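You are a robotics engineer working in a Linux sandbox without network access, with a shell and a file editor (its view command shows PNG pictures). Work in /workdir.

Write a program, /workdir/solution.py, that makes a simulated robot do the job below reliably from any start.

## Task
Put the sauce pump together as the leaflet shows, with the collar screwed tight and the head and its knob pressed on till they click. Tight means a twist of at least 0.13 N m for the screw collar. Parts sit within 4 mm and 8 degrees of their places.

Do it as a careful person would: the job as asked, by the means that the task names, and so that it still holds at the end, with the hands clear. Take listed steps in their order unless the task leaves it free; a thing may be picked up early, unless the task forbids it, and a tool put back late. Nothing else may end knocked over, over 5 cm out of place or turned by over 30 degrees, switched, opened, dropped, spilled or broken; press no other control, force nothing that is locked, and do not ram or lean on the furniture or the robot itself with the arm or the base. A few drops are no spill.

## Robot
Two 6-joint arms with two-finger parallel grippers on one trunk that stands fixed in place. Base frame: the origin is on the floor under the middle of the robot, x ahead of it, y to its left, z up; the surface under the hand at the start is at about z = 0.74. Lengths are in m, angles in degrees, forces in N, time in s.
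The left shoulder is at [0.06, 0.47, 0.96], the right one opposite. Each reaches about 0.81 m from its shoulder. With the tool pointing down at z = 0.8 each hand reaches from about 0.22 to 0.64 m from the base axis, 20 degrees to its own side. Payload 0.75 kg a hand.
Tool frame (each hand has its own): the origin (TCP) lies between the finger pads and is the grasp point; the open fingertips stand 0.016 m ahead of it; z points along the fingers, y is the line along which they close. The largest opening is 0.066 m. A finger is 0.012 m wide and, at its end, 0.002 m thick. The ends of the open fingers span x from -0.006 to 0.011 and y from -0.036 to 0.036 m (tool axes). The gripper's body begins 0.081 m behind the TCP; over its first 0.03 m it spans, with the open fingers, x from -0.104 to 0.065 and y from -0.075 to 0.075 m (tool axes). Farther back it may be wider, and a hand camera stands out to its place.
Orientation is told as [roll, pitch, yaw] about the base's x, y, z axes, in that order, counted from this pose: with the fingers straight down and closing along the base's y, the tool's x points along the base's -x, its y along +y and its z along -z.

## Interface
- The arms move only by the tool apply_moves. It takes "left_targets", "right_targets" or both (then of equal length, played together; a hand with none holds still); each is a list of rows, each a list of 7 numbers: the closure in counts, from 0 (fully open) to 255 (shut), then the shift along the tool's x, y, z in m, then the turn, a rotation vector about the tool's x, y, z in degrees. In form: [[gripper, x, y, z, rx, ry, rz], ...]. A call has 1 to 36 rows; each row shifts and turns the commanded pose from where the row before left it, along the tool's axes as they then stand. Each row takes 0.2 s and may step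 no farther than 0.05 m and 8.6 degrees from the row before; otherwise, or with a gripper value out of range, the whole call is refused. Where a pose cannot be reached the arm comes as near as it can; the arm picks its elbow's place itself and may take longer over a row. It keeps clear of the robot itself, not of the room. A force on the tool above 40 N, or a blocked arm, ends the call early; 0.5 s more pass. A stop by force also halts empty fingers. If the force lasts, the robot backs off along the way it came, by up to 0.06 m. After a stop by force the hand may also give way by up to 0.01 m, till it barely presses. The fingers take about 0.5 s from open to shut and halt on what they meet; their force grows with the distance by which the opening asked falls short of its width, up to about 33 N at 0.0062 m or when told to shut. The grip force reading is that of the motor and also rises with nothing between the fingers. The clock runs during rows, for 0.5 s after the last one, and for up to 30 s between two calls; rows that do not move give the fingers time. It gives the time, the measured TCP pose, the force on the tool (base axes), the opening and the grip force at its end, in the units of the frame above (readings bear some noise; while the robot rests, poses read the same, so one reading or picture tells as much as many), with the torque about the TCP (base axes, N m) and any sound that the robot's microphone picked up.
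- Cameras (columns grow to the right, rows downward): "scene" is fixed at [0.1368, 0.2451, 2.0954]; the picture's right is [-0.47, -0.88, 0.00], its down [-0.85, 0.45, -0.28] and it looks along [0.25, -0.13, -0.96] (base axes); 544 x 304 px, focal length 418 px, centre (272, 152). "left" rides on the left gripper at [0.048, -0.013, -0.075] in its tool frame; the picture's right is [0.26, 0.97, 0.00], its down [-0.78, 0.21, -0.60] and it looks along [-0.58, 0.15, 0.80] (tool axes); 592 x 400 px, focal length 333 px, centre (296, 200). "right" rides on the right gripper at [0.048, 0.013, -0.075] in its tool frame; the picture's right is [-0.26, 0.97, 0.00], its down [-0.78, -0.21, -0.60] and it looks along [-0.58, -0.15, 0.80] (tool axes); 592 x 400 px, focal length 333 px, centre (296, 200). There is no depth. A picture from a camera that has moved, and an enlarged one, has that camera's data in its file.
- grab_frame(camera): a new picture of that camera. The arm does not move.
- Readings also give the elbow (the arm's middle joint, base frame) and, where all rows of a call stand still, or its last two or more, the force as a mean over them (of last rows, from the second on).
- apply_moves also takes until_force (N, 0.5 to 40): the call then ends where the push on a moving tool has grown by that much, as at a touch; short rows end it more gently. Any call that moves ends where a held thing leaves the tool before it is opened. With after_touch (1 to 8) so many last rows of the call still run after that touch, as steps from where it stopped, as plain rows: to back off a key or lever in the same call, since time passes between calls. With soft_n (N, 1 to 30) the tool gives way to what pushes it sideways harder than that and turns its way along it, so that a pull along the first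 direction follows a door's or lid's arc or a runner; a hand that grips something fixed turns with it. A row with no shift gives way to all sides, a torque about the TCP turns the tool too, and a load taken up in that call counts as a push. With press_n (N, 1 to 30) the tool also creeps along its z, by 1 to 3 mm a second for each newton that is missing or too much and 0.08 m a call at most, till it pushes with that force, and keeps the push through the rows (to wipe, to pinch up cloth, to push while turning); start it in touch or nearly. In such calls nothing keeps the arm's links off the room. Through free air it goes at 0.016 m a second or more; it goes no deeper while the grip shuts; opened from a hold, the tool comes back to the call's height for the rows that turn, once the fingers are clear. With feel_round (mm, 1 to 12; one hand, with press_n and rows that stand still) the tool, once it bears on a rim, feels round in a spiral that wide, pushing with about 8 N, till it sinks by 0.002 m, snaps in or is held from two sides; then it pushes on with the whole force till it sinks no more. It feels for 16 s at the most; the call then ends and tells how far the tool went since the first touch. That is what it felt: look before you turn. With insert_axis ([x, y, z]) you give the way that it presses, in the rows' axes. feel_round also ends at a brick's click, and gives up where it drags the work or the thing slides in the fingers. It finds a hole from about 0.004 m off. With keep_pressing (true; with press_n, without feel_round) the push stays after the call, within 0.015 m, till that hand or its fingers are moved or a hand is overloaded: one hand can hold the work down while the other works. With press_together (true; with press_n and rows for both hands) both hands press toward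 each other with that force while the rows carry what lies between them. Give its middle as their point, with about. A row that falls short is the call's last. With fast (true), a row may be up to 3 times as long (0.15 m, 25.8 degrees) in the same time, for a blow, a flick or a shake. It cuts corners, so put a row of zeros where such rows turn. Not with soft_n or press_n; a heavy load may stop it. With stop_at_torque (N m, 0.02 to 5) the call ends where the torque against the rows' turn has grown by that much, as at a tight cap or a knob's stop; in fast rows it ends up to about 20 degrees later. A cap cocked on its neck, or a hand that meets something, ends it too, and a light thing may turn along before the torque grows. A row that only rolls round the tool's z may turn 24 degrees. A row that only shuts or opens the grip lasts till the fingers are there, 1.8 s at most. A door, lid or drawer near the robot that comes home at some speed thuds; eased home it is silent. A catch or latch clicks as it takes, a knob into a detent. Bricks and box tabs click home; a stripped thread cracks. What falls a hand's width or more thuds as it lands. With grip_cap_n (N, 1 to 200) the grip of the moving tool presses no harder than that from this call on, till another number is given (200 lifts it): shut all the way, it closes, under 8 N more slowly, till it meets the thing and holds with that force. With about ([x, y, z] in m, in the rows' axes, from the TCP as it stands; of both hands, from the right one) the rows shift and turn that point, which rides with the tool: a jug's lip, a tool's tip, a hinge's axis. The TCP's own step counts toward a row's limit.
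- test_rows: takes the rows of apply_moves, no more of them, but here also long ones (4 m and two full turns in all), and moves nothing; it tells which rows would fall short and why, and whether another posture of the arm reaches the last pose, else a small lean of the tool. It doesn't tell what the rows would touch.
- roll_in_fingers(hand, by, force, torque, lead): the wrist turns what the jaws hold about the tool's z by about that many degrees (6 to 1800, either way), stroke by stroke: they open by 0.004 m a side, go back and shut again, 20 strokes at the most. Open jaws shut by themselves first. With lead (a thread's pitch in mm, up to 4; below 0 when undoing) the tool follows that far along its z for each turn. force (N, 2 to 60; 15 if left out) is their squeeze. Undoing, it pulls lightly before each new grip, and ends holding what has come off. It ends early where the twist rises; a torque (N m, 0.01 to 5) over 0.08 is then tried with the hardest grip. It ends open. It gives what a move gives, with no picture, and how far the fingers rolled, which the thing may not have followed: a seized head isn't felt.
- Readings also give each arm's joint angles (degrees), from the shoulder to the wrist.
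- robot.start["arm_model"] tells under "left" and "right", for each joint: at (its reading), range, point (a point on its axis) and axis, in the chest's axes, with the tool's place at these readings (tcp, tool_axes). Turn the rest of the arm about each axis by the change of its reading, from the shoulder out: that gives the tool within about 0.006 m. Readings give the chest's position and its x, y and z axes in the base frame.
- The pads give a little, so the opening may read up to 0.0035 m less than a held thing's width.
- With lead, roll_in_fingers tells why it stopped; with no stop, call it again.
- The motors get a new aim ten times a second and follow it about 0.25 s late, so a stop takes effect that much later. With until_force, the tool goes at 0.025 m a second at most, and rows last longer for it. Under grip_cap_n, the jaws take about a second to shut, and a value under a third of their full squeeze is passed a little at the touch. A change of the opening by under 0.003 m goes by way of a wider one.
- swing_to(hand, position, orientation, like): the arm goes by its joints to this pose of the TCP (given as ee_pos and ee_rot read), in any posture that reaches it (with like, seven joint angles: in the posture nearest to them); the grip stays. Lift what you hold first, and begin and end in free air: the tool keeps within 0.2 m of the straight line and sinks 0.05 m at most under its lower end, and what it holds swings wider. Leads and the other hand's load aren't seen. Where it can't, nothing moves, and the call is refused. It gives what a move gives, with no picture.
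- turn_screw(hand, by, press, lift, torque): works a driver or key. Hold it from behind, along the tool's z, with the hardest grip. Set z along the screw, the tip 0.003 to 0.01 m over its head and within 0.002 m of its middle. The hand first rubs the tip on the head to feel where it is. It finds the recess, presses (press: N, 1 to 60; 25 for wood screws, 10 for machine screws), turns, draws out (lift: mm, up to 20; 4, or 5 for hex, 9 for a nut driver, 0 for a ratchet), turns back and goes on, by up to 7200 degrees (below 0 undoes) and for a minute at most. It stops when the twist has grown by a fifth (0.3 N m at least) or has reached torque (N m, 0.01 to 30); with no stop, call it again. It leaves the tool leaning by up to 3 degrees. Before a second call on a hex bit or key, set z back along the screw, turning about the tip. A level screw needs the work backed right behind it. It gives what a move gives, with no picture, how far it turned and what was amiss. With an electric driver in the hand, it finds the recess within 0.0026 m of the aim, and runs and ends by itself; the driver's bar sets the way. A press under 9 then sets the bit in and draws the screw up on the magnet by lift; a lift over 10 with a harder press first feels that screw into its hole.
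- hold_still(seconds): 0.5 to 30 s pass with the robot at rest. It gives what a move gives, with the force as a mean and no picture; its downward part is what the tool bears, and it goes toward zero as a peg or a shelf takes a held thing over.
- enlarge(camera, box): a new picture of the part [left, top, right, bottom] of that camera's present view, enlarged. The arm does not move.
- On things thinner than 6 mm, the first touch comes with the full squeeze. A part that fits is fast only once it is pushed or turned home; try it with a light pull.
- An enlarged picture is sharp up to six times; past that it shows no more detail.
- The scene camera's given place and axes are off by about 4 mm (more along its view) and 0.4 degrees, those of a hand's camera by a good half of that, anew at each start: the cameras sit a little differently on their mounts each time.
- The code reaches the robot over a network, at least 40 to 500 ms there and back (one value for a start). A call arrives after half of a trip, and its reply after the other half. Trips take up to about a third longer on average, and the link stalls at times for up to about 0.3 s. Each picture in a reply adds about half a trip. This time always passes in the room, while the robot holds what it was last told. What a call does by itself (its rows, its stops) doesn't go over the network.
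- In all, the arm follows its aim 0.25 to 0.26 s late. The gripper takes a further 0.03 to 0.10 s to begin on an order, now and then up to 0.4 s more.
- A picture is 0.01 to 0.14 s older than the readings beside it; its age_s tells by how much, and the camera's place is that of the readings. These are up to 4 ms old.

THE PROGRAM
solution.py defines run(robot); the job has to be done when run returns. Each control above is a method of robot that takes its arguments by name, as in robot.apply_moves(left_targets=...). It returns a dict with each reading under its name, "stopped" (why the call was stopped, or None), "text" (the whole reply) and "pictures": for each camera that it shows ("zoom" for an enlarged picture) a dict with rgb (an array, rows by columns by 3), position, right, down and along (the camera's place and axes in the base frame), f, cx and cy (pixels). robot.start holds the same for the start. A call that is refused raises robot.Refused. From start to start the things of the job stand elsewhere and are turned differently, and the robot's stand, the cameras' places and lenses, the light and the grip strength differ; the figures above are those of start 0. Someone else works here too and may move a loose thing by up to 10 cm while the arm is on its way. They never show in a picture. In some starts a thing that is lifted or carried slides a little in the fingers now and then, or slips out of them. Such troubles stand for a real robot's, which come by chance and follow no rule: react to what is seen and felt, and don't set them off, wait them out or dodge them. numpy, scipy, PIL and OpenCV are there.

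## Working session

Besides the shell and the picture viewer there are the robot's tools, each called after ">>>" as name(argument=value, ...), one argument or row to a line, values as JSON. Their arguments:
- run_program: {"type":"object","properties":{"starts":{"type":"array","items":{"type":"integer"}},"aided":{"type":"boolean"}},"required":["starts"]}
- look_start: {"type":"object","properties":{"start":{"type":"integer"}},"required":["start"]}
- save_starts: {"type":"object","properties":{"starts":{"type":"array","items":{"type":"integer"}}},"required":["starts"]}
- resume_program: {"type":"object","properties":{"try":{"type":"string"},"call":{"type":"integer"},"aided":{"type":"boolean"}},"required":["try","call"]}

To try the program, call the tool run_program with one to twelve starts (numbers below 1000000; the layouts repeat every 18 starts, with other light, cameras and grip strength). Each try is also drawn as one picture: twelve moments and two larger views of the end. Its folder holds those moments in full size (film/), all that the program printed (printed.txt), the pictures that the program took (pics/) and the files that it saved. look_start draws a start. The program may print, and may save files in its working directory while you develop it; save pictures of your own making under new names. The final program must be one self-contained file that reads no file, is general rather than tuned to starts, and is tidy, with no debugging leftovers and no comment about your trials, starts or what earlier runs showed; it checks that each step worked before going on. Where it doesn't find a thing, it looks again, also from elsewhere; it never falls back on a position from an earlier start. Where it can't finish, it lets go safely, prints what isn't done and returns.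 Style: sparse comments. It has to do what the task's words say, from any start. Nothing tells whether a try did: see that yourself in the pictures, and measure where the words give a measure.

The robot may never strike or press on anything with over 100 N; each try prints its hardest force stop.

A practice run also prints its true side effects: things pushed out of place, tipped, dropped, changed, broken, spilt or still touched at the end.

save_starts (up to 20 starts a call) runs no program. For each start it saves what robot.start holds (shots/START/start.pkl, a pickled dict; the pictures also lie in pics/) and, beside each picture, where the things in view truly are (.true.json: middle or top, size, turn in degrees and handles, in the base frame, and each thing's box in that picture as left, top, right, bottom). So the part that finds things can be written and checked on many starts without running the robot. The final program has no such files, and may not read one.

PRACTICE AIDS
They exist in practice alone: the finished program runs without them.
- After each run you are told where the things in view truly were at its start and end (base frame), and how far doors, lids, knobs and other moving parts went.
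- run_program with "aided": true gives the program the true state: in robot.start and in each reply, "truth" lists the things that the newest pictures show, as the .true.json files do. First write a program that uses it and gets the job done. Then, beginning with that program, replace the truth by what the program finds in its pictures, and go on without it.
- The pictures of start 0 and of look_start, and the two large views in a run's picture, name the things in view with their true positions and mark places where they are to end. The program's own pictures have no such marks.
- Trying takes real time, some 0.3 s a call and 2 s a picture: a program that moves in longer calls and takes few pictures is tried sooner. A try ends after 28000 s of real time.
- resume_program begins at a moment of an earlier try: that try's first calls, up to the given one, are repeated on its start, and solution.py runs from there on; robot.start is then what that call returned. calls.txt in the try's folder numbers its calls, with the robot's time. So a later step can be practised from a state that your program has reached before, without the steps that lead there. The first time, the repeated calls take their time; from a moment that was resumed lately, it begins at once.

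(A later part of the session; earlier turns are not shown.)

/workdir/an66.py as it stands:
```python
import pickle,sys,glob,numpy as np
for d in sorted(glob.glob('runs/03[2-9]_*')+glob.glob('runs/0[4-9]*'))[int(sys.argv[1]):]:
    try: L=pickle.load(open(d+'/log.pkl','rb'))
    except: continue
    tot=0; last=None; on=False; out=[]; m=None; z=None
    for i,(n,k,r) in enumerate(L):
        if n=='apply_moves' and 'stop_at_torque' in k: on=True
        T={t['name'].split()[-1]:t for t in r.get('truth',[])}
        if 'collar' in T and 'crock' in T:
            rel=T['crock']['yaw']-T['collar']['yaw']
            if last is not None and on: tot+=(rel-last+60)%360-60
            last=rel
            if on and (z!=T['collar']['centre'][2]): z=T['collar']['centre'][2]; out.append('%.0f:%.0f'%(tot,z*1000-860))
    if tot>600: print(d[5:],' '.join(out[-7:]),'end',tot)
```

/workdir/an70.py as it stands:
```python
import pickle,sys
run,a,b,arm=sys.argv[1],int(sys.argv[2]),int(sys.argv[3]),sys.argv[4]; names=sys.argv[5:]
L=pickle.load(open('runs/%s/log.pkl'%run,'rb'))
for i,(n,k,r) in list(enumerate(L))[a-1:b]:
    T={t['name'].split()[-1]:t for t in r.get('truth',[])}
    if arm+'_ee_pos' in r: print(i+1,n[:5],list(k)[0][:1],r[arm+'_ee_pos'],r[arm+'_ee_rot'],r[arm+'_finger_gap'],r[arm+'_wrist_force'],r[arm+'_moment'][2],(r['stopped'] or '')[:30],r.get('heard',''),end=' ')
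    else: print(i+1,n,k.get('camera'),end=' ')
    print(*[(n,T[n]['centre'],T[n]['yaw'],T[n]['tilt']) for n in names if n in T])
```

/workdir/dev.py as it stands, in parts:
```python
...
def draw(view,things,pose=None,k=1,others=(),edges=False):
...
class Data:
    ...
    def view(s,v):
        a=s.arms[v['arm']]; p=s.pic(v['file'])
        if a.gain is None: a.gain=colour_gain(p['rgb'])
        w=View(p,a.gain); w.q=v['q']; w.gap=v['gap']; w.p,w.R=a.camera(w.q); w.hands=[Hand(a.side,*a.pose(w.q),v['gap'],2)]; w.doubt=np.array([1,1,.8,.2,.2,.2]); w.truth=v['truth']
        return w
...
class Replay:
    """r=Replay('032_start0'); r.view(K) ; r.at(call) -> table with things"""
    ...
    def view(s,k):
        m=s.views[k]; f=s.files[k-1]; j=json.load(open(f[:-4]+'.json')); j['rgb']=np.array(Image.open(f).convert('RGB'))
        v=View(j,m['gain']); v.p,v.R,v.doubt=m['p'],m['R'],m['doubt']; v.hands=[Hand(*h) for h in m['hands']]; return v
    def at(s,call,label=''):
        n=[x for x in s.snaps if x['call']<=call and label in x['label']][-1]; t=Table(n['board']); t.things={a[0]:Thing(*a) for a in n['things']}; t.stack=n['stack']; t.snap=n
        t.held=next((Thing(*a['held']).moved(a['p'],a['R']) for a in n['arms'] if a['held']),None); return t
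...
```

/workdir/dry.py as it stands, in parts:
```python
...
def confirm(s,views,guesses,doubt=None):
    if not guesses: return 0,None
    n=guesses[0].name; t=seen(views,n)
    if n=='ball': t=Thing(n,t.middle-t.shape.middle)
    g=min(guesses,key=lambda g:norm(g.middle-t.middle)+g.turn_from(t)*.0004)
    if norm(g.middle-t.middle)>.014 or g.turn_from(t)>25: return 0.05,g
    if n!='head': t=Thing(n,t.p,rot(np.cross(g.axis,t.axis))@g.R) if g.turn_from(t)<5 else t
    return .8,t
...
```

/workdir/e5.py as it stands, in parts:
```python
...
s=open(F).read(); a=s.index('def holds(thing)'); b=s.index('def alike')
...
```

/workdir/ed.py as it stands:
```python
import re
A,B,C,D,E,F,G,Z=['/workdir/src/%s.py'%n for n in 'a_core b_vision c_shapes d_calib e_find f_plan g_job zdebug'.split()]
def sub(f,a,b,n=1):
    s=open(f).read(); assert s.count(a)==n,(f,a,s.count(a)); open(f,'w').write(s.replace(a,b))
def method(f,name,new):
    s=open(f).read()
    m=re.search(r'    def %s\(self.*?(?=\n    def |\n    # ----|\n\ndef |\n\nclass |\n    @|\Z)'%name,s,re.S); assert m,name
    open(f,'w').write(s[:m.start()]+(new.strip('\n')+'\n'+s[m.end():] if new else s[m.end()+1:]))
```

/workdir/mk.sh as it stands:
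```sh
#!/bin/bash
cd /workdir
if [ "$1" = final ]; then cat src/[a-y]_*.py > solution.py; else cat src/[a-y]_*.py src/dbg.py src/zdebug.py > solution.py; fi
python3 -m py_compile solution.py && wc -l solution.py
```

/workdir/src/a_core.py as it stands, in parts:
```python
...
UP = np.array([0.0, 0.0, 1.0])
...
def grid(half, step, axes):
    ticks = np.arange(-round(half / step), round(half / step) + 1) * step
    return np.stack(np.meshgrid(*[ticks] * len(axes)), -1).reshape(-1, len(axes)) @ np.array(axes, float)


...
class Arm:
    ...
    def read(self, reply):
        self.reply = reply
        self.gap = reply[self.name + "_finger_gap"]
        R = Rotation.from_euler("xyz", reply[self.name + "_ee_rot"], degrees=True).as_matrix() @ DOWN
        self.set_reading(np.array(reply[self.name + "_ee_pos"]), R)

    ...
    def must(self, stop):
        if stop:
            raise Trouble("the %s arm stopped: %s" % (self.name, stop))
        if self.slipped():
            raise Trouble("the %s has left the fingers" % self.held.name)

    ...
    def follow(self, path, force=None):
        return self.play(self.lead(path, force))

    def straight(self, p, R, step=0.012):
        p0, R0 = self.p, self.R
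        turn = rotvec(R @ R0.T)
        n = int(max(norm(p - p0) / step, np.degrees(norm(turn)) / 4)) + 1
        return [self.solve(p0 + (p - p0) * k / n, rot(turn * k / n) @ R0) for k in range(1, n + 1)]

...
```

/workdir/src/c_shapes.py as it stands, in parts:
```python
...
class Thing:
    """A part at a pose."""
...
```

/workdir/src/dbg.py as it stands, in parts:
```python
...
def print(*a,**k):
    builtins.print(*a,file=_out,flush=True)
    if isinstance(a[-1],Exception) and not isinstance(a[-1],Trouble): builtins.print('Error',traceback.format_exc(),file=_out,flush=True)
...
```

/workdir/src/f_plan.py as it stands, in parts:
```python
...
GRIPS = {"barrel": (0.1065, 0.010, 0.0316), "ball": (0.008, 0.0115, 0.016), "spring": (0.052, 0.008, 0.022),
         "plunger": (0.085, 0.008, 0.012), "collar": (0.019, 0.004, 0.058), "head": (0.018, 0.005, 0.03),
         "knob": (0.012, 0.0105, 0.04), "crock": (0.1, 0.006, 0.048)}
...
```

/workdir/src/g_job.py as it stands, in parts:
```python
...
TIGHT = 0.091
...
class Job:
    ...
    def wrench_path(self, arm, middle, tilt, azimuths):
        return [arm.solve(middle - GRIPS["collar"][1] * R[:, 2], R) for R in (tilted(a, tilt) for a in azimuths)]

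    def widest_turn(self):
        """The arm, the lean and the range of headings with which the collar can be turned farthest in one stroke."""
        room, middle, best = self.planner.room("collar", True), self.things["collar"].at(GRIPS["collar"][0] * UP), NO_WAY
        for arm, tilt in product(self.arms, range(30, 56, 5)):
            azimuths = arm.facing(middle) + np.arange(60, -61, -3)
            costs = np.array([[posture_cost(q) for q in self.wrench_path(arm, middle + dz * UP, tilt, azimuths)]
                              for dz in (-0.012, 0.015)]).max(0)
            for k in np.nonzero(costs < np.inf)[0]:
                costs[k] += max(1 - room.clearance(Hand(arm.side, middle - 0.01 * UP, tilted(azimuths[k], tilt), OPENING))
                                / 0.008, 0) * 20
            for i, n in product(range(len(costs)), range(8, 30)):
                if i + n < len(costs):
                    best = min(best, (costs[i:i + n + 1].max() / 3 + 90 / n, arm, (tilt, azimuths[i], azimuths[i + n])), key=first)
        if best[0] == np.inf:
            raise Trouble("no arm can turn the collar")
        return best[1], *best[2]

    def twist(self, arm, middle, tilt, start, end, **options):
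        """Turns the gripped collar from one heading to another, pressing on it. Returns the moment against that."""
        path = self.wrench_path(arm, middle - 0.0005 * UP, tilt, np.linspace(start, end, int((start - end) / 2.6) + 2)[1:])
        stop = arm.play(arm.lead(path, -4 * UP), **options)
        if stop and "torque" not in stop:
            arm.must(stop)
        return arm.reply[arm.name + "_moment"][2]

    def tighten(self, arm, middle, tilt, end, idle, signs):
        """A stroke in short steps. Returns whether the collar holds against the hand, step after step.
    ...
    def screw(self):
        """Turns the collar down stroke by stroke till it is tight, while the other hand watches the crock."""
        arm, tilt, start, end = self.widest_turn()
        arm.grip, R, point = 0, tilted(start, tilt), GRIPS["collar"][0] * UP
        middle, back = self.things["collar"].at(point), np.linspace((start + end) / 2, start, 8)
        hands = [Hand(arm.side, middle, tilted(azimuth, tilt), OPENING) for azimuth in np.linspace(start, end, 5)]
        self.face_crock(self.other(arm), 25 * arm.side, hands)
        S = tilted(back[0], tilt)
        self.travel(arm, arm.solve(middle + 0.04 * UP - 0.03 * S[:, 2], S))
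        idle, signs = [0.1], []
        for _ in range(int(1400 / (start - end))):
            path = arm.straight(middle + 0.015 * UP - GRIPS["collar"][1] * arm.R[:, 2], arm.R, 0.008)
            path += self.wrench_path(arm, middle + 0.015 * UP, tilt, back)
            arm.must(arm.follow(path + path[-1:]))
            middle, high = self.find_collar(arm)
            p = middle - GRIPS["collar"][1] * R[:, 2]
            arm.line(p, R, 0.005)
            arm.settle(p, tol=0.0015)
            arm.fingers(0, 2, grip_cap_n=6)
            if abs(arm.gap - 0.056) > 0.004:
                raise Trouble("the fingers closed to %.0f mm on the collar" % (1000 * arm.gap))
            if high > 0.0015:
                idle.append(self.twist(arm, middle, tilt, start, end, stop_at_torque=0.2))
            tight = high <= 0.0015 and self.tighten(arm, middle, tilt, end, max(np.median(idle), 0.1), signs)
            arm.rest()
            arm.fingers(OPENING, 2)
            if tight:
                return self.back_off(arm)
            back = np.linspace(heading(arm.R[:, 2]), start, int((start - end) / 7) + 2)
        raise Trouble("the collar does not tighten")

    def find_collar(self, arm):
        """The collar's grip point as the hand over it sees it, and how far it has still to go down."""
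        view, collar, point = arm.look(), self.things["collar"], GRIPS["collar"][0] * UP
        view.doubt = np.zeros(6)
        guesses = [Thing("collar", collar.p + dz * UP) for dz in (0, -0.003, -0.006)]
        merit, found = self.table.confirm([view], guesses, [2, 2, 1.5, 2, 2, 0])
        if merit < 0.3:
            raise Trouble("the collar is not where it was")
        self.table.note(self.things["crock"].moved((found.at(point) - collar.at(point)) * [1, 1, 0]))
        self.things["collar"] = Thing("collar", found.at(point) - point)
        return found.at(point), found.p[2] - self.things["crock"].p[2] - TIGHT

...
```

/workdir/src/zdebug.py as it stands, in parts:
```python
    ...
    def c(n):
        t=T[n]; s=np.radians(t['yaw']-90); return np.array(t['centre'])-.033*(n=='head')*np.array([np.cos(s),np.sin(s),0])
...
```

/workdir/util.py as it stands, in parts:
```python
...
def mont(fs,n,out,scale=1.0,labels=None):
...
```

```bash
cd /workdir; for s in 104 400 417 409 412 423; do echo == $s; grep -E "trouble|spout|front|moved|LACK" runs/054_start$s/dbg.txt | cut -c1-150 | head -12; done; python3 an66.py -6; grep -E " stroke| turn " runs/054_start412/dbg.txt | cut -c1-250
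```

```text
== 104
[357 p91]  front 179.75 [148. 211.] -90.0 130.0 err(2.1 -2.2 -0.3) tilt 0/0
[445 p108]   LACK 10
[457 p111]   LACK 15
[496 p120]  spout 1.4 0.63 err(2.3 -3.8 -0.2) tilt 0/1 yaw 178/178
== 400
[338 p104]  front 177.65375 [146. 209.] -91.0 12.0 err(-2.8 7.0 -0.8) tilt 0/0
[424 p124]  spout -20.6 0.70 err(-1.7 8.9 -1.3) tilt 0/0 yaw -162/-161
[438 p126]  spout 0.9 0.68 err(-1.0 6.9 -1.6) tilt 0/0 yaw 177/177
== 417
[161 p51]   LACK 9
[394 p105]  front 176.25 [145. 208.] -93.0 154.0 err(5.8 1.2 -0.2) tilt 0/0
[404 p107]   LACK 10
[504 p128]  spout -9.7 0.57 err(6.8 0.6 -1.0) tilt 0/0 yaw -174/-174
[525 p130]  spout -9.9 0.57 err(7.1 0.3 -0.9) tilt 0/0 yaw -174/-173
[543 p132]  spout -2.5 0.55 err(6.6 -0.2 -1.1) tilt 1/0 yaw 179/179
== 409
trouble: the right arm stopped: stopped in row 3 (right hand): the held thing left the tool; the commanded pose is now the measured one
[381 p97]  front 172.75 [142. 204.] -96.0 39.0 err(9.1 -2.0 -0.3) tilt 0/0
[474 p117]  spout -9.9 0.60 err(9.9 -2.6 -0.7) tilt 0/1 yaw -177/-178
[492 p119]  spout 0.6 0.58 err(8.7 -3.4 -0.8) tilt 1/1 yaw 172/172
== 412
[458 p149]  front 156.04375 [124. 188.] -113.0 -87.0 err(3.1 -4.5 -0.4) tilt 0/0
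[549 p169]  spout 21.3 0.61 err(3.2 -5.1 -1.0) tilt 0/1 yaw 135/135
[564 p171]  spout -0.6 0.58 err(4.1 -5.5 -1.9) tilt 1/1 yaw 157/157
== 423
[236 p77]   LACK 9
[359 p112]  front 179.25 [148. 210.] -90.0 128.0 err(-6.4 -14.2 -0.4) tilt 0/0
[467 p135]  spout -3.2 0.69 err(-3.9 -14.9 -0.6) tilt 0/0 yaw -178/-178
[484 p137]  spout -3.1 0.69 err(-4.3 -14.0 -0.7) tilt 0/0 yaw -178/-178
[498 p139]  spout 1.0 0.71 err(-5.4 -14.8 -0.3) tilt 0/0 yaw 178/178
054_start104 258:8 347:7 437:6 528:5 615:4 704:3 742:2 end 751.0
054_start400 275:8 365:7 455:6 546:5 636:4 653:3 744:2 end 753.0
054_start409 267:8 352:7 442:6 532:5 621:4 711:3 748:2 end 754.0
054_start412 561:4 568:5 568:4 573:5 573:4 656:3 747:2 end 752.0
054_start417 401:6 489:5 488:6 488:5 655:4 667:3 759:2 end 767.0
054_start423 267:8 357:7 448:6 538:5 629:4 656:3 741:2 end 754.0
[233 p74]  turn right [ 45. 101.  14.]
[246 p75]  stroke 0.79 high 8.4 m 0.15 [0.505, 0.01] -90.0 -32.0
[254 p76]  stroke 0.80 high 8.5 m 0.10 [0.505, 0.01] -90.0 -121.0
[261 p77]  stroke 0.78 high 6.5 m 0.12 [0.505, 0.01] -90.0 149.0
[269 p78]  stroke 0.80 high 5.9 m 0.14 [0.505, 0.009] -90.0 59.0
[278 p79]  stroke 0.79 high 4.8 m 0.10 [0.508, 0.005] -96.0 5.0
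[312 p93]  stroke 0.49 high 1.0 m 0.12[2.0] 0.13[2.5] 0.11[1.5] 0.09[0.5] 0.08[-0.5] 0.07[0.0] 0.05[0.5] 0.03[-2.0] 0.08[-2.0] 0.10[0.5] 0.06[0.5] 0.08[0.0] [0.506, 0.003] -97.0 -65.0
[349 p108]  stroke 0.48 high 1.3 m 0.12[1.0] 0.13[2.0] 0.11[1.5] 0.12[0.0] 0.06[-0.5] 0.06[0.5] 0.07[0.5] 0.01[0.0] 0.02[0.0] 0.07[0.5] 0.11[0.0] 0.07[-0.5] 0.12[0.5] [0.507, 0.002] -98.0 -148.0
[359 p111]  stroke 0.45 high -1.7 m 0.19[7.0] [0.509, -0.004] -104.0 -150.0
[370 p114]  stroke 0.44 high -1.5 m 0.08[5.0] [0.511, -0.007] -108.0 -155.0
[406 p129]  stroke 0.43 high -1.3 m 0.17[0.0] 0.18[0.5] 0.18[0.0] 0.16[0.0] 0.24[0.0] 0.11[0.0] 0.05[0.0] 0.06[0.0] 0.05[-0.5] 0.05[0.0] 0.11[0.0] 0.18[-0.5] 0.29[0.0] [0.511, -0.007] -109.0 109.0
[419 p133]  stroke 0.42 high -2.7 m 0.16[3.0] 0.18[4.0] [0.512, -0.01] -112.0 94.0
[455 p148]  stroke 0.45 high -2.7 m 0.10[1.5] 0.13[1.5] 0.12[0.0] 0.12[-1.0] 0.06[-0.5] 0.09[0.5] 0.07[0.0] 0.13[0.0] 0.29[1.0] 0.37[0.0] 0.22[-0.5] -0.01[1.5] 0.53[0.5] [0.513, -0.011] -113.0 26.0
```

```bash
cd /workdir && python3 an70.py 054_start412 262 290 right collar crock | cut -c1-210; cat > an74.py <<'E'
exec(open('dev.py').read())
r=Replay('054_start412'); ims=[]
for k,call in ((79,278),(81,312),(109,359),(134,455)):
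    v=r.view(k); t=r.at(call); print(k,r.views[k]['arm'],t.things['collar'].p,t.snap['truth']['collar']['centre'])
    ims.append(draw(v,[t.things['collar']]))
mont(ims,2,'pics/m1.png')
E
python3 an74.py
```

```text
262 grab_frame right ('collar', [0.505, 0.01, 0.868], 59.0, 0) ('crock', [0.505, 0.01, 0.804], -90.0, 0)
263 apply r [0.5023, 0.0074, 0.8593] [1.0, -42.2, 101.4] 0.066 [-5.0, -4.4, 0.9] 0.06   ('collar', [0.505, 0.01, 0.868], 59.0, 0) ('crock', [0.505, 0.01, 0.804], -90.0, 0)
264 apply r [0.5024, 0.008, 0.8582] [1.0, -42.4, 101.2] 0.066 [6.4, 4.4, -0.2] 0.04   ('collar', [0.505, 0.01, 0.868], 59.0, 0) ('crock', [0.505, 0.01, 0.804], -90.0, 0)
265 apply r [0.5038, 0.005, 0.8524] [0.7, -42.3, 101.4] 0.0554 [9.9, 8.2, -0.3] 0.09   ('collar', [0.505, 0.009, 0.868], 55.0, 0) ('crock', [0.505, 0.009, 0.804], -90.0, 0)
266 apply r [0.5016, 0.0072, 0.8574] [-2.1, -43.5, 15.3] 0.0554 [-3.8, -5.6, 3.6] 0.14   ('collar', [0.505, 0.009, 0.867], -31.0, 0) ('crock', [0.505, 0.009, 0.804], -90.0, 0)
267 apply r [0.5014, 0.0073, 0.8573] [-2.0, -43.5, 15.1] 0.0554 [0.6, 1.0, 0.2] -0.02   ('collar', [0.505, 0.009, 0.867], -31.0, 0) ('crock', [0.505, 0.009, 0.804], -90.0, 0)
268 apply r [0.5014, 0.0073, 0.8573] [-2.0, -43.5, 15.0] 0.0661 [0.5, 0.4, -0.2] 0.05   ('collar', [0.505, 0.009, 0.867], -31.0, 0) ('crock', [0.505, 0.009, 0.804], -90.0, 0)
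269 apply r [0.5012, 0.0072, 0.8718] [1.4, -42.5, 101.0] 0.0661 [-9.3, -6.8, 1.1] -0.1   ('collar', [0.505, 0.009, 0.867], -31.0, 0) ('crock', [0.505, 0.009, 0.804], -90.0, 0)
270 grab_frame right ('collar', [0.505, 0.009, 0.867], -31.0, 0) ('crock', [0.505, 0.009, 0.804], -90.0, 0)
271 apply r [0.5027, 0.0077, 0.8593] [0.9, -42.5, 101.6] 0.0661 [0.0, 0.0, 1.6] 0.12   ('collar', [0.505, 0.009, 0.867], -31.0, 0) ('crock', [0.505, 0.009, 0.804], -90.0, 0)
272 apply r [0.502, 0.0076, 0.8579] [0.9, -42.6, 101.7] 0.0661 [8.1, 4.4, -0.7] 0.07   ('collar', [0.505, 0.009, 0.867], -31.0, 0) ('crock', [0.505, 0.009, 0.804], -90.0, 0)
273 apply r [0.502, 0.0085, 0.8565] [0.8, -42.9, 101.6] 0.0661 [1.8, 1.9, -1.7] -0.11   ('collar', [0.505, 0.009, 0.867], -31.0, 0) ('crock', [0.505, 0.009, 0.804], -90.0, 0)
274 apply r [0.5038, 0.0058, 0.8524] [0.4, -43.0, 101.7] 0.0556 [2.3, 2.5, -0.4] -0.07   ('collar', [0.505, 0.009, 0.867], -35.0, 0) ('crock', [0.505, 0.009, 0.804], -90.0, 0)
275 apply r [0.5065, 0.0034, 0.858] [-2.2, -43.7, 14.7] 0.0557 [-1.7, -6.3, 3.8] 0.1   ('collar', [0.508, 0.005, 0.866], -122.0, 0) ('crock', [0.508, 0.005, 0.804], -96.0, 0)
276 apply r [0.5064, 0.0035, 0.8579] [-2.2, -43.9, 14.5] 0.0556 [3.0, 5.8, 1.6] -0.09   ('collar', [0.508, 0.005, 0.866], -122.0, 0) ('crock', [0.508, 0.005, 0.804], -96.0, 0)
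277 apply r [0.5065, 0.0034, 0.8579] [-2.1, -44.0, 14.4] 0.0659 [1.4, 2.1, 0.0] 0.02   ('collar', [0.508, 0.005, 0.866], -122.0, 0) ('crock', [0.508, 0.005, 0.804], -96.0, 0)
278 apply r [0.5023, 0.007, 0.8706] [1.2, -42.5, 101.3] 0.0659 [-9.6, -6.0, 0.7] -0.12   ('collar', [0.508, 0.005, 0.866], -91.0, 0) ('crock', [0.508, 0.005, 0.804], -96.0, 0)
279 grab_frame right ('collar', [0.508, 0.005, 0.866], -91.0, 0) ('crock', [0.508, 0.005, 0.804], -96.0, 0)
280 apply r [0.5031, 0.0058, 0.8537] [1.3, -42.2, 101.6] 0.0659 [-6.5, -4.8, 0.4] 0.14   ('collar', [0.508, 0.005, 0.866], -91.0, 0) ('crock', [0.508, 0.005, 0.804], -96.0, 0)
281 apply r [0.5049, 0.0065, 0.8533] [1.1, -42.4, 101.0] 0.0659 [7.4, 5.4, -0.8] 0.05   ('collar', [0.508, 0.005, 0.866], -91.0, 0) ('crock', [0.508, 0.005, 0.804], -96.0, 0)
282 apply r [0.5043, 0.0071, 0.8523] [1.2, -42.7, 100.9] 0.0659 [7.3, 6.0, -0.3] 0.05   ('collar', [0.508, 0.005, 0.866], -91.0, 0) ('crock', [0.508, 0.005, 0.804], -96.0, 0)
283 apply r [0.5053, 0.0088, 0.8578] [0.7, -43.3, 101.5] 0.0659 [4.6, 4.2, -0.2] 0.02   ('collar', [0.508, 0.005, 0.866], -91.0, 0) ('crock', [0.508, 0.005, 0.804], -96.0, 0)
284 apply r [0.5055, 0.0061, 0.8533] [0.6, -43.1, 101.6] 0.0559 [7.9, 5.5, -0.3] 0.15   ('collar', [0.508, 0.005, 0.866], -93.0, 0) ('crock', [0.508, 0.005, 0.804], -96.0, 0)
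285 enlarge left ('collar', [0.508, 0.005, 0.866], -93.0, 0) ('crock', [0.508, 0.005, 0.804], -96.0, 0)
286 apply r [0.506, 0.0043, 0.8529] [-1.1, -41.1, 96.2] 0.056 [13.0, 10.2, -1.4] 0.12   ('collar', [0.509, 0.003, 0.866], -101.0, 0) ('crock', [0.509, 0.003, 0.804], -98.0, 0)
287 enlarge left ('collar', [0.509, 0.003, 0.866], -101.0, 0) ('crock', [0.509, 0.003, 0.804], -98.0, 0)
288 apply r [0.5055, 0.004, 0.8532] [-1.5, -41.4, 89.3] 0.056 [12.1, 11.1, -0.7] 0.13   ('collar', [0.508, 0.003, 0.866], -109.0, 0) ('crock', [0.509, 0.003, 0.804], -98.0, 0)
289 enlarge left ('collar', [0.508, 0.003, 0.866], -109.0, 0) ('crock', [0.509, 0.003, 0.804], -98.0, 0)
290 apply r [0.5053, 0.0039, 0.8536] [-1.9, -41.8, 82.3] 0.0556 [13.3, 11.0, -2.6] 0.11   ('collar', [0.508, 0.002, 0.866], -116.0, 0) ('crock', [0.508, 0.003, 0.804], -98.0, 0)
79 right [0.5074 0.0055 0.8454] [0.508, 0.005, 0.866]
81 left [ 0.5077 -0.0039  0.8417] [0.506, 0.003, 0.865]
109 right [ 0.5117 -0.0101  0.839 ] [0.509, -0.004, 0.864]
134 right [ 0.5143 -0.0174  0.8379] [0.513, -0.011, 0.862]
```

View /workdir/pics/m1.png

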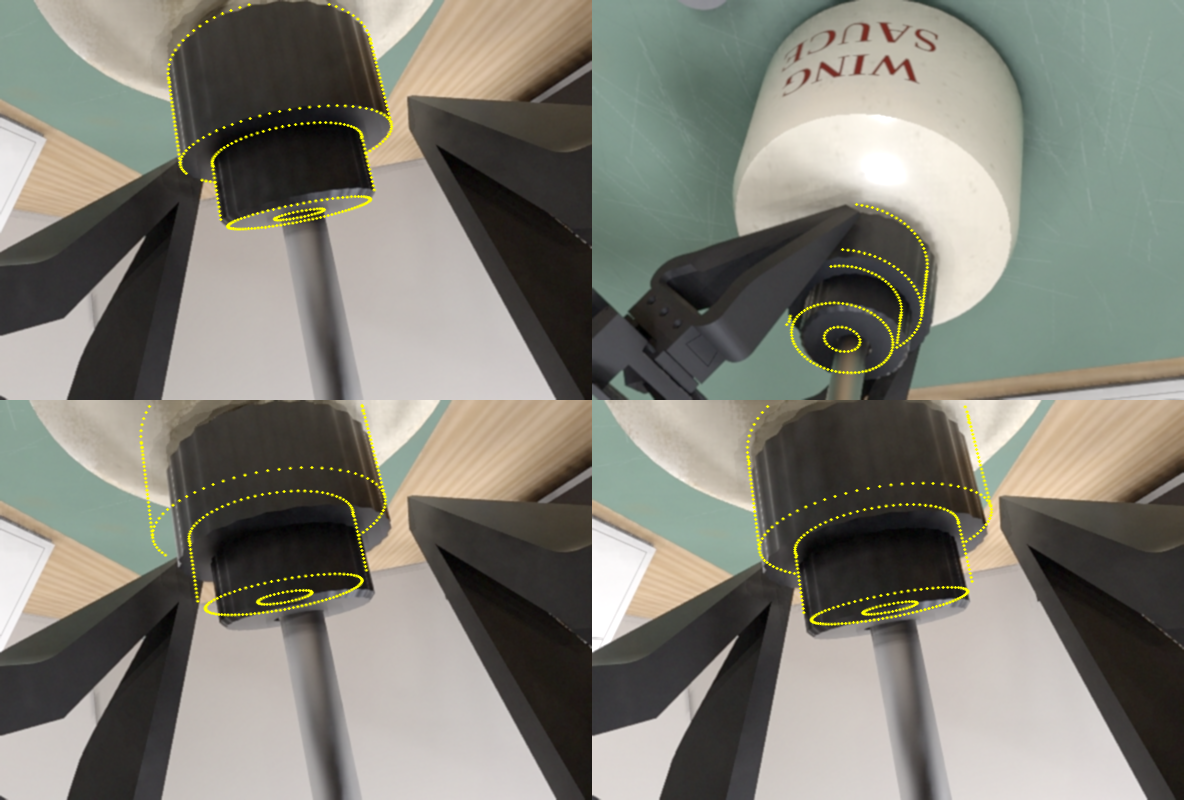

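```bash
cd /workdir && python3 - <<'E'
from ed import *
sub(G,'''        guesses = [Thing("collar", collar.p + dz * UP) for dz in (0, -0.003, -0.006)]
''','''        foot = np.append(collar.p[:2], self.things["crock"].p[2] + TIGHT)
        guesses = [Thing("collar", foot + shift + dz * UP) for dz in (0.001, 0.004, 0.008)
                   for shift in grid(0.005, 0.005, np.eye(3)[:2])]
''')
sub(G,'''            path = arm.straight(middle + 0.015 * UP - GRIPS["collar"][1] * arm.R[:, 2], arm.R, 0.008)
            path += self.wrench_path(arm, middle + 0.015 * UP, tilt, back)
            arm.must(arm.follow(path + path[-1:]))
''','''            path = arm.straight(middle + 0.023 * UP - GRIPS["collar"][1] * arm.R[:, 2], arm.R, 0.008)
            path += self.wrench_path(arm, middle + 0.023 * UP, tilt, back)
            arm.must(arm.follow(path + self.wrench_path(arm, middle + 0.014 * UP, tilt, [start] * 2)))
''')
sub(G,"for dz in (-0.012, 0.015)]).max(0)","for dz in (-0.012, 0.02)]).max(0)")
E
cat > an75.py <<'E'
exec(open('dev.py').read())
import re
for run in sys.argv[1:]:
    r=Replay(run); S=[s for s in r.snaps if s['label'] in(' stroke',' turn')]; out=[]
    for a,b in zip(S,S[1:]):
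        k=a['pics']+1
        if k not in r.views: continue
        t=r.at(a['call'],a['label']); v=r.view(k); j=Job.__new__(Job); j.table=t; j.things=t.things
        class A:
            def look(s): return v
        t0=time.time(); c=t.confirm; ms=[]
        def cf(*x): m=c(*x); ms.append(m[0]); return m
        t.confirm=cf
        try: p,h=j.find_collar(A()); out.append('%.2f/%.1f/%.0f'%(ms[0],h*1000,(a['truth']['collar']['centre'][2]-.862)*1000))
        except Trouble: out.append('X%.2f'%ms[0])
    print(run,*out,'%.1fs'%(time.time()-t0))
E
python3 an75.py 054_start412 054_start417 053_start401 053_start104; grep -E " stroke" runs/054_start417/dbg.txt | cut -c1-100
```

```text
054_start412 0.79/8.4/9 0.80/8.5/8 0.78/6.5/7 0.80/5.9/6 0.79/4.8/5 0.77/4.0/4 0.77/3.4/3 0.79/2.5/2 0.78/2.5/2 0.77/2.6/2 0.78/1.4/1 0.76/1.1/1 2.6s
054_start417 0.72/8.4/9 0.71/7.6/8 0.71/6.8/7 0.61/5.5/6 0.70/5.3/5 0.69/4.0/4 0.71/3.2/3 0.69/2.1/3 0.72/1.2/2 0.71/0.3/1 3.0s
053_start401 0.76/8.2/9 0.75/7.3/8 0.72/6.0/7 0.73/5.4/6 0.73/4.4/5 0.73/3.5/4 0.73/2.5/3 0.75/2.0/3 0.75/1.2/2 0.74/0.6/1 0.73/-0.3/0 4.1s
053_start104 0.76/8.7/9 0.76/7.6/8 0.77/6.5/7 0.76/5.4/6 0.74/4.4/5 0.75/3.5/4 0.74/2.5/3 0.73/1.5/2 0.74/1.1/2 0.77/0.1/1 2.9s
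[263 p74]  stroke 0.72 high 8.4 m 0.11 [0.555, 0.01] -90.0 -140.0
[270 p75]  stroke 0.71 high 7.6 m 0.11 [0.555, 0.01] -90.0 134.0
[277 p76]  stroke 0.71 high 6.8 m 0.14 [0.555, 0.01] -90.0 50.0
[285 p77]  stroke 0.70 high 5.8 m 0.12 [0.555, 0.01] -90.0 -27.0
[293 p78]  stroke 0.70 high 5.3 m 0.13 [0.555, 0.01] -90.0 -107.0
[303 p79]  stroke 0.69 high 4.0 m 0.13 [0.555, 0.01] -90.0 166.0
[311 p80]  stroke 0.71 high 3.2 m 0.14 [0.555, 0.01] -90.0 81.0
[323 p81]  stroke 0.69 high 2.1 m 0.16 [0.555, 0.01] -90.0 -2.0
[362 p95]  stroke 0.72 high 1.2 m 0.13[1.0] 0.12[1.0] 0.13[1.0] 0.01[0.5] 0.05[0.0] 0.10[0.0] 0.12[0
[391 p104]  stroke 0.71 high 0.3 m 0.06[1.0] 0.10[1.5] 0.23[0.5] 0.24[0.0] 0.38[0.5] 0.21[0.0] 0.31[
```

```bash
cd /workdir && python3 - <<'E'
from ed import *
sub(G,'''self.table.confirm([view], guesses, [2, 2, 1.5, 2, 2, 0])''','''self.table.confirm([view], [collar, *guesses], [2, 2, 1.5, 2, 2, 0])''')
sub(G,'''        idle, signs = [0.1], []
''','''        idle, signs, careful = [0.1], [], False
''')
sub(G,'''            if high > 0.0015:
                idle.append(self.twist(arm, middle, tilt, start, end, stop_at_torque=0.2))
            tight = high <= 0.0015 and self.tighten(arm, middle, tilt, end, max(np.median(idle), 0.1), signs)
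''','''            careful = careful or high < 0.0019
            tight = careful and self.tighten(arm, middle, tilt, end, max(np.median(idle), 0.1), signs)
            if not careful:
                idle.append(self.twist(arm, middle, tilt, start, end, stop_at_torque=0.2))
                careful = arm.adrift and high < 0.004
''')
E
ls start0/pics; grep -n "leaflet" -r layouts.txt | head -2; ls pics | head -40
```

```text
000_left.json
000_left.png
000_right.json
000_right.png
000_scene.json
000_scene.png
108:     leaflet [0.664, -0.68, 0.873] [0.42, 0.193, 0.265] -90.0 0 [0.74, 1.005]
m1.png
m2.png
```

```bash
cd /workdir && grep -l enlarge runs/00[1-9]*/calls.txt | head -3; for d in runs/001* runs/002* runs/003*; do echo $d $(ls $d/pics | head -12); done
```

```text
runs/002_start0/calls.txt
runs/004_start0/calls.txt
runs/009_start0/calls.txt
runs/001*
runs/002_start0 000_left.json 000_left.png 000_right.json 000_right.png 000_scene.json 000_scene.png 001_zoom.json 001_zoom.png 002_zoom.json 002_zoom.png 003_zoom.json 003_zoom.png
runs/003_start0 000_left.json 000_left.png 000_right.json 000_right.png 000_scene.json 000_scene.pngls: cannot access 'runs/001*/pics': No such file or directory
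```

View /workdir/runs/054_start412/film.png

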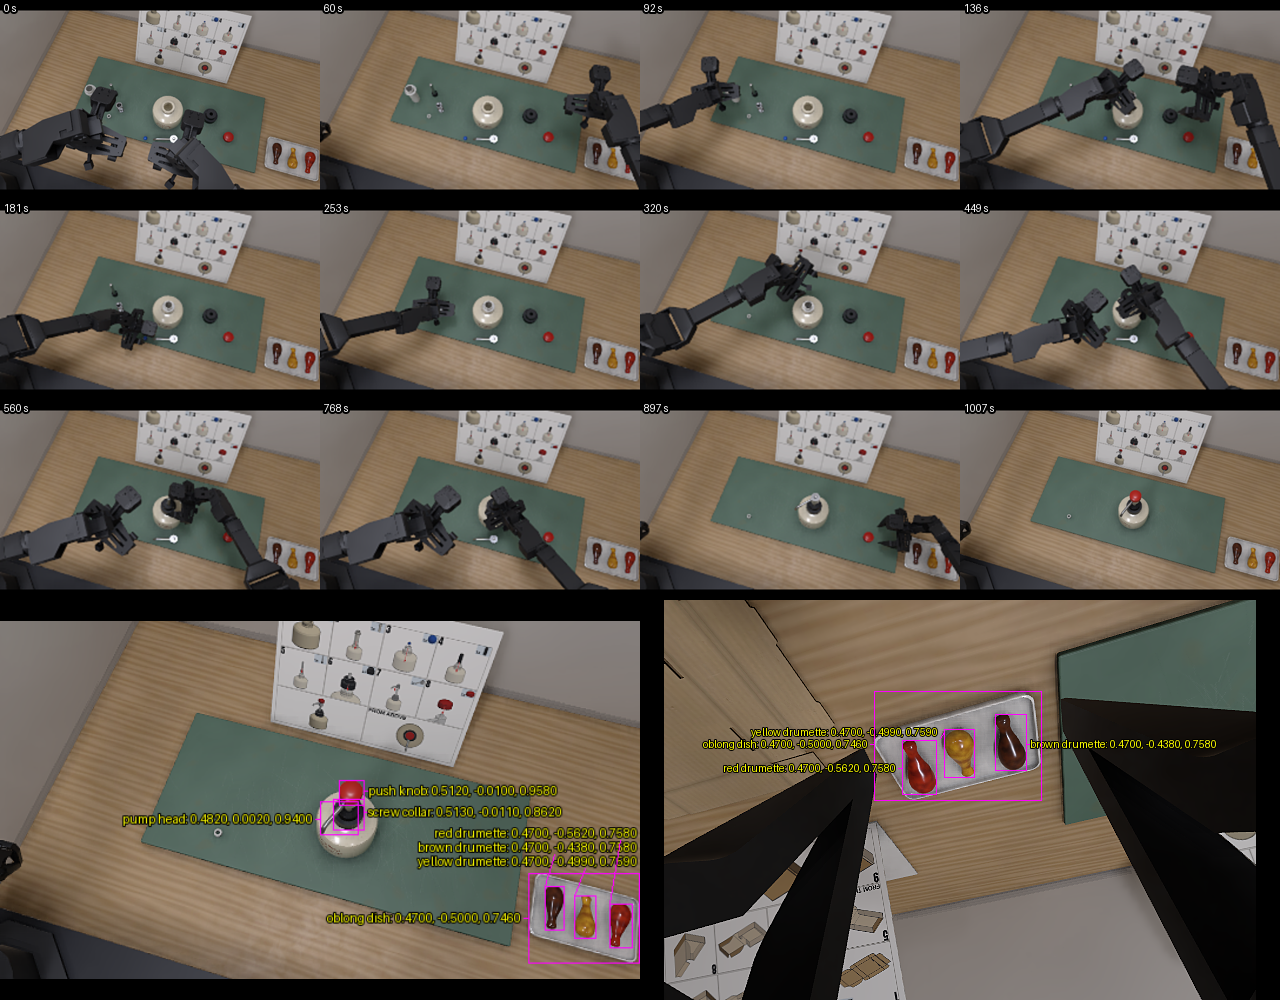

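```bash
cd /workdir && ./mk.sh && export OMP_NUM_THREADS=1 && python3 dry.py 7, 0 0
```

```text
2227 solution.py
7 ok 256 28s  
```

>>> run_program(
  starts=[432,433,434,438,439,440,442,444,447,449],
  aided=true,
)

```text
start 432: the program ran to its end; ended at 1728 s after 628 calls; force stops 0; side effects: none; picture: runs/055_start432/film.png
truly, at the start (base frame, m): pump barrel middle [0.628, -0.06, 0.806], turned 132.0 degrees; valve ball middle [0.549, 0.345, 0.758], turned -34.0 degrees; pump spring middle [0.343, 0.125, 0.77], turned -33.0 degrees; pump plunger middle [0.535, 0.25, 0.8], turned -90.0 degrees; screw collar middle [0.525, 0.169, 0.771], turned -20.0 degrees; pump head middle [0.507, -0.213, 0.768], turned -5.0 degrees; push knob middle [0.353, 0.001, 0.75], turned 101.0 degrees; sauce crock middle [0.505, 0.01, 0.804], turned -90.0 degrees; green prep board middle [0.535, 0.01, 0.749], turned -90.0 degrees
truly, at the end (base frame, m): pump barrel middle [0.505, 0.005, 0.822], turned 141.0 degrees; pump plunger middle [0.505, 0.005, 0.888], turned -94.0 degrees; screw collar middle [0.505, 0.005, 0.862], turned -51.0 degrees; pump head middle [0.472, 0.007, 0.94], turned -93.0 degrees; push knob middle [0.505, 0.005, 0.958], turned 139.0 degrees; yellow drumette middle [0.47, -0.499, 0.759], turned -2.0 degrees; brown drumette middle [0.47, -0.438, 0.758], turned -176.0 degrees; oblong dish middle [0.47, -0.5, 0.746], turned 180.0 degrees; red drumette middle [0.47, -0.562, 0.758], turned 176.0 degrees; dip tub middle [0.51, -0.7, 0.756], turned -90.0 degrees

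start 433: the program ran to its end; ended at 1636 s after 638 calls; force stops 0; side effects: none; picture: runs/055_start433/film.png
truly, at the start (base frame, m): pump barrel middle [0.64, 0.273, 0.806], turned 2.0 degrees; valve ball middle [0.406, 0.333, 0.758], turned 142.0 degrees; pump spring middle [0.478, 0.248, 0.78], turned 99.0 degrees; pump plunger middle [0.535, 0.35, 0.8], turned -90.0 degrees; screw collar middle [0.398, -0.173, 0.771], turned -141.0 degrees; pump head middle [0.541, -0.19, 0.768], turned -19.0 degrees; push knob middle [0.586, -0.058, 0.76], turned -31.0 degrees; sauce crock middle [0.505, 0.11, 0.804], turned -90.0 degrees; green prep board middle [0.535, 0.11, 0.749], turned -90.0 degrees; brown drumette middle [0.47, -0.338, 0.758], turned -176.0 degrees
truly, at the end (base frame, m): pump plunger middle [0.499, 0.111, 0.888], turned -144.0 degrees; screw collar middle [0.5, 0.111, 0.862], turned -164.0 degrees; pump head middle [0.466, 0.113, 0.94], turned -95.0 degrees; push knob middle [0.499, 0.111, 0.958], turned -74.0 degrees; yellow drumette middle [0.47, -0.399, 0.759], turned -2.0 degrees; red drumette middle [0.47, -0.462, 0.758], turned 176.0 degrees; oblong dish middle [0.47, -0.4, 0.746], turned 180.0 degrees; brown drumette middle [0.47, -0.338, 0.758], turned -176.0 degrees; dip tub middle [0.51, -0.6, 0.756], turned -90.0 degrees

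start 434: the program ran to its end; ended at 1266 s after 492 calls; force stops 0; side effects: none; picture: runs/055_start434/film.png
truly, at the start (base frame, m): pump barrel middle [0.304, 0.197, 0.759], turned -87.0 degrees; valve ball middle [0.609, 0.26, 0.758], turned 96.0 degrees; pump spring middle [0.56, 0.13, 0.78], turned -56.0 degrees; pump plunger middle [0.535, 0.25, 0.8], turned -90.0 degrees; screw collar middle [0.336, 0.071, 0.761], turned -162.0 degrees; pump head middle [0.498, -0.333, 0.768], turned -53.0 degrees; push knob middle [0.391, -0.075, 0.76], turned -163.0 degrees; sauce crock middle [0.505, 0.01, 0.804], turned -90.0 degrees; green prep board middle [0.535, 0.01, 0.749], turned -90.0 degrees
truly, at the end (base frame, m): pump plunger middle [0.504, 0.008, 0.888], turned -94.0 degrees; screw collar middle [0.505, 0.008, 0.862], turned 119.0 degrees; pump head middle [0.471, 0.009, 0.94], turned -92.0 degrees; push knob middle [0.504, 0.008, 0.958], turned -175.0 degrees; yellow drumette middle [0.47, -0.499, 0.759], turned -2.0 degrees; brown drumette middle [0.47, -0.438, 0.758], turned -176.0 degrees; oblong dish middle [0.47, -0.5, 0.746], turned -180.0 degrees; red drumette middle [0.47, -0.562, 0.758], turned 176.0 degrees; dip tub middle [0.51, -0.7, 0.756], turned -90.0 degrees

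start 438: the simulator could not run this start; take another

start 439: the program ran to its end; ended at 1106 s after 457 calls; force stops 0; side effects: none; picture: runs/055_start439/film.png
truly, at the start (base frame, m): pump barrel middle [0.61, 0.288, 0.806], turned -136.0 degrees; valve ball middle [0.385, 0.113, 0.758], turned 63.0 degrees; pump spring middle [0.643, 0.087, 0.78], turned -74.0 degrees; pump plunger middle [0.535, 0.35, 0.8], turned -90.0 degrees; screw collar middle [0.43, -0.194, 0.771], turned -177.0 degrees; pump head middle [0.382, -0.002, 0.768], turned -89.0 degrees; push knob middle [0.368, 0.231, 0.758], turned -135.0 degrees; sauce crock middle [0.505, 0.11, 0.804], turned -90.0 degrees; green prep board middle [0.535, 0.11, 0.749], turned -90.0 degrees
truly, at the end (base frame, m): pump barrel middle [0.498, 0.113, 0.822], turned -148.0 degrees; pump plunger middle [0.498, 0.113, 0.888], turned -113.0 degrees; screw collar middle [0.498, 0.114, 0.862], turned -92.0 degrees; pump head middle [0.465, 0.116, 0.94], turned -95.0 degrees; push knob middle [0.498, 0.113, 0.958], turned 4.0 degrees; yellow drumette middle [0.47, -0.399, 0.759], turned -2.0 degrees; red drumette middle [0.47, -0.462, 0.758], turned 176.0 degrees; oblong dish middle [0.47, -0.4, 0.746], turned 180.0 degrees; brown drumette middle [0.47, -0.338, 0.758], turned -176.0 degrees; dip tub middle [0.51, -0.6, 0.756], turned -90.0 degrees

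start 440: the program did not end by itself; ended at 686 s after 345 calls; force stops 0; side effects: pp collar is still touched; picture: runs/055_start440/film.png
truly, at the start (base frame, m): pump barrel middle [0.396, -0.131, 0.806], turned 160.0 degrees; pump spring middle [0.383, -0.055, 0.78], turned -33.0 degrees; pump plunger middle [0.535, 0.25, 0.8], turned -90.0 degrees; screw collar middle [0.344, 0.021, 0.761], turned -169.0 degrees; pump head middle [0.499, -0.317, 0.768], turned 93.0 degrees; push knob middle [0.606, -0.042, 0.76], turned 75.0 degrees; sauce crock middle [0.505, 0.01, 0.804], turned -90.0 degrees; green prep board middle [0.535, 0.01, 0.749], turned -90.0 degrees; brown drumette middle [0.47, -0.438, 0.758], turned -176.0 degrees; yellow drumette middle [0.47, -0.499, 0.759], turned -2.0 degrees; oblong dish middle [0.47, -0.5, 0.746], turned 180.0 degrees
truly, at the end (base frame, m): pump plunger middle [0.506, 0.007, 0.888], turned -91.0 degrees; screw collar middle [0.506, 0.008, 0.862], turned -175.0 degrees; pump head middle [0.499, -0.317, 0.768], turned 93.0 degrees; push knob middle [0.606, -0.042, 0.76], turned 75.0 degrees; sauce crock middle [0.506, 0.008, 0.804], turned -92.0 degrees; green prep board middle [0.535, 0.01, 0.749], turned -90.0 degrees; leaflet middle [0.815, 0.01, 0.873], turned -90.0 degrees

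start 442: the program ran to its end; ended at 1350 s after 563 calls; force stops 0; side effects: none; picture: runs/055_start442/film.png
truly, at the start (base frame, m): pump barrel middle [0.368, 0.212, 0.759], turned -106.0 degrees; valve ball middle [0.448, 0.148, 0.758], turned 0.0 degrees; pump spring middle [0.403, 0.055, 0.77], turned 48.0 degrees; pump plunger middle [0.585, 0.25, 0.8], turned -90.0 degrees; screw collar middle [0.531, -0.15, 0.771], turned 104.0 degrees; pump head middle [0.574, -0.287, 0.768], turned 97.0 degrees; push knob middle [0.432, 0.0, 0.76], turned -69.0 degrees; sauce crock middle [0.555, 0.01, 0.804], turned -90.0 degrees; green prep board middle [0.585, 0.01, 0.749], turned -90.0 degrees
truly, at the end (base frame, m): pump plunger middle [0.553, 0.013, 0.888], turned -161.0 degrees; screw collar middle [0.554, 0.013, 0.862], turned 17.0 degrees; pump head middle [0.52, 0.015, 0.94], turned -95.0 degrees; push knob middle [0.553, 0.013, 0.958], turned -107.0 degrees; yellow drumette middle [0.52, -0.499, 0.759], turned -2.0 degrees; brown drumette middle [0.52, -0.438, 0.758], turned -176.0 degrees; oblong dish middle [0.52, -0.5, 0.746], turned 180.0 degrees; red drumette middle [0.52, -0.562, 0.758], turned 176.0 degrees

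start 444: the program ran to its end; ended at 2781 s after 1064 calls; force stops 0; side effects: none; picture: runs/055_start444/film.png
truly, at the start (base frame, m): pump barrel middle [0.343, 0.118, 0.796], turned -9.0 degrees; pump spring middle [0.345, -0.011, 0.77], turned -125.0 degrees; pump plunger middle [0.535, 0.35, 0.8], turned -90.0 degrees; screw collar middle [0.564, -0.062, 0.771], turned -96.0 degrees; pump head middle [0.442, -0.246, 0.768], turned -16.0 degrees; push knob middle [0.611, 0.084, 0.76], turned 149.0 degrees; sauce crock middle [0.505, 0.11, 0.804], turned -90.0 degrees; green prep board middle [0.535, 0.11, 0.749], turned -90.0 degrees; brown drumette middle [0.47, -0.338, 0.758], turned -176.0 degrees; yellow drumette middle [0.47, -0.399, 0.759], turned -2.0 degrees; oblong dish middle [0.47, -0.4, 0.746], turned -180.0 degrees
truly, at the end (base frame, m): pump plunger middle [0.501, 0.114, 0.888], turned -119.0 degrees; screw collar middle [0.501, 0.114, 0.862], turned -144.0 degrees; pump head middle [0.41, 0.29, 0.768], turned 157.0 degrees; push knob middle [0.477, -0.067, 0.76], turned 158.0 degrees

start 447: the program ran to its end; ended at 1593 s after 616 calls; force stops 0; side effects: none; picture: runs/055_start447/film.png
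truly, at the start (base frame, m): pump barrel middle [0.337, 0.149, 0.796], turned -31.0 degrees; valve ball middle [0.443, 0.146, 0.758], turned 30.0 degrees; pump spring middle [0.49, 0.162, 0.78], turned -105.0 degrees; pump plunger middle [0.535, 0.25, 0.8], turned -90.0 degrees; screw collar middle [0.565, -0.262, 0.771], turned 83.0 degrees; pump head middle [0.391, -0.24, 0.761], turned 76.0 degrees; push knob middle [0.479, -0.333, 0.76], turned -124.0 degrees; sauce crock middle [0.505, 0.01, 0.804], turned -90.0 degrees; brown drumette middle [0.47, -0.438, 0.758], turned -176.0 degrees; green prep board middle [0.535, 0.01, 0.749], turned -90.0 degrees; yellow drumette middle [0.47, -0.499, 0.759], turned -2.0 degrees
truly, at the end (base frame, m): pump plunger middle [0.507, 0.01, 0.888], turned -147.0 degrees; screw collar middle [0.507, 0.009, 0.862], turned 36.0 degrees; pump head middle [0.474, 0.012, 0.94], turned -93.0 degrees; push knob middle [0.507, 0.01, 0.958], turned -26.0 degrees; yellow drumette middle [0.47, -0.499, 0.759], turned -2.0 degrees; brown drumette middle [0.47, -0.438, 0.758], turned -176.0 degrees; oblong dish middle [0.47, -0.5, 0.746], turned 180.0 degrees; red drumette middle [0.47, -0.562, 0.758], turned 176.0 degrees; dip tub middle [0.51, -0.7, 0.756], turned -90.0 degrees

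start 449: the simulator could not run this start; take another
```

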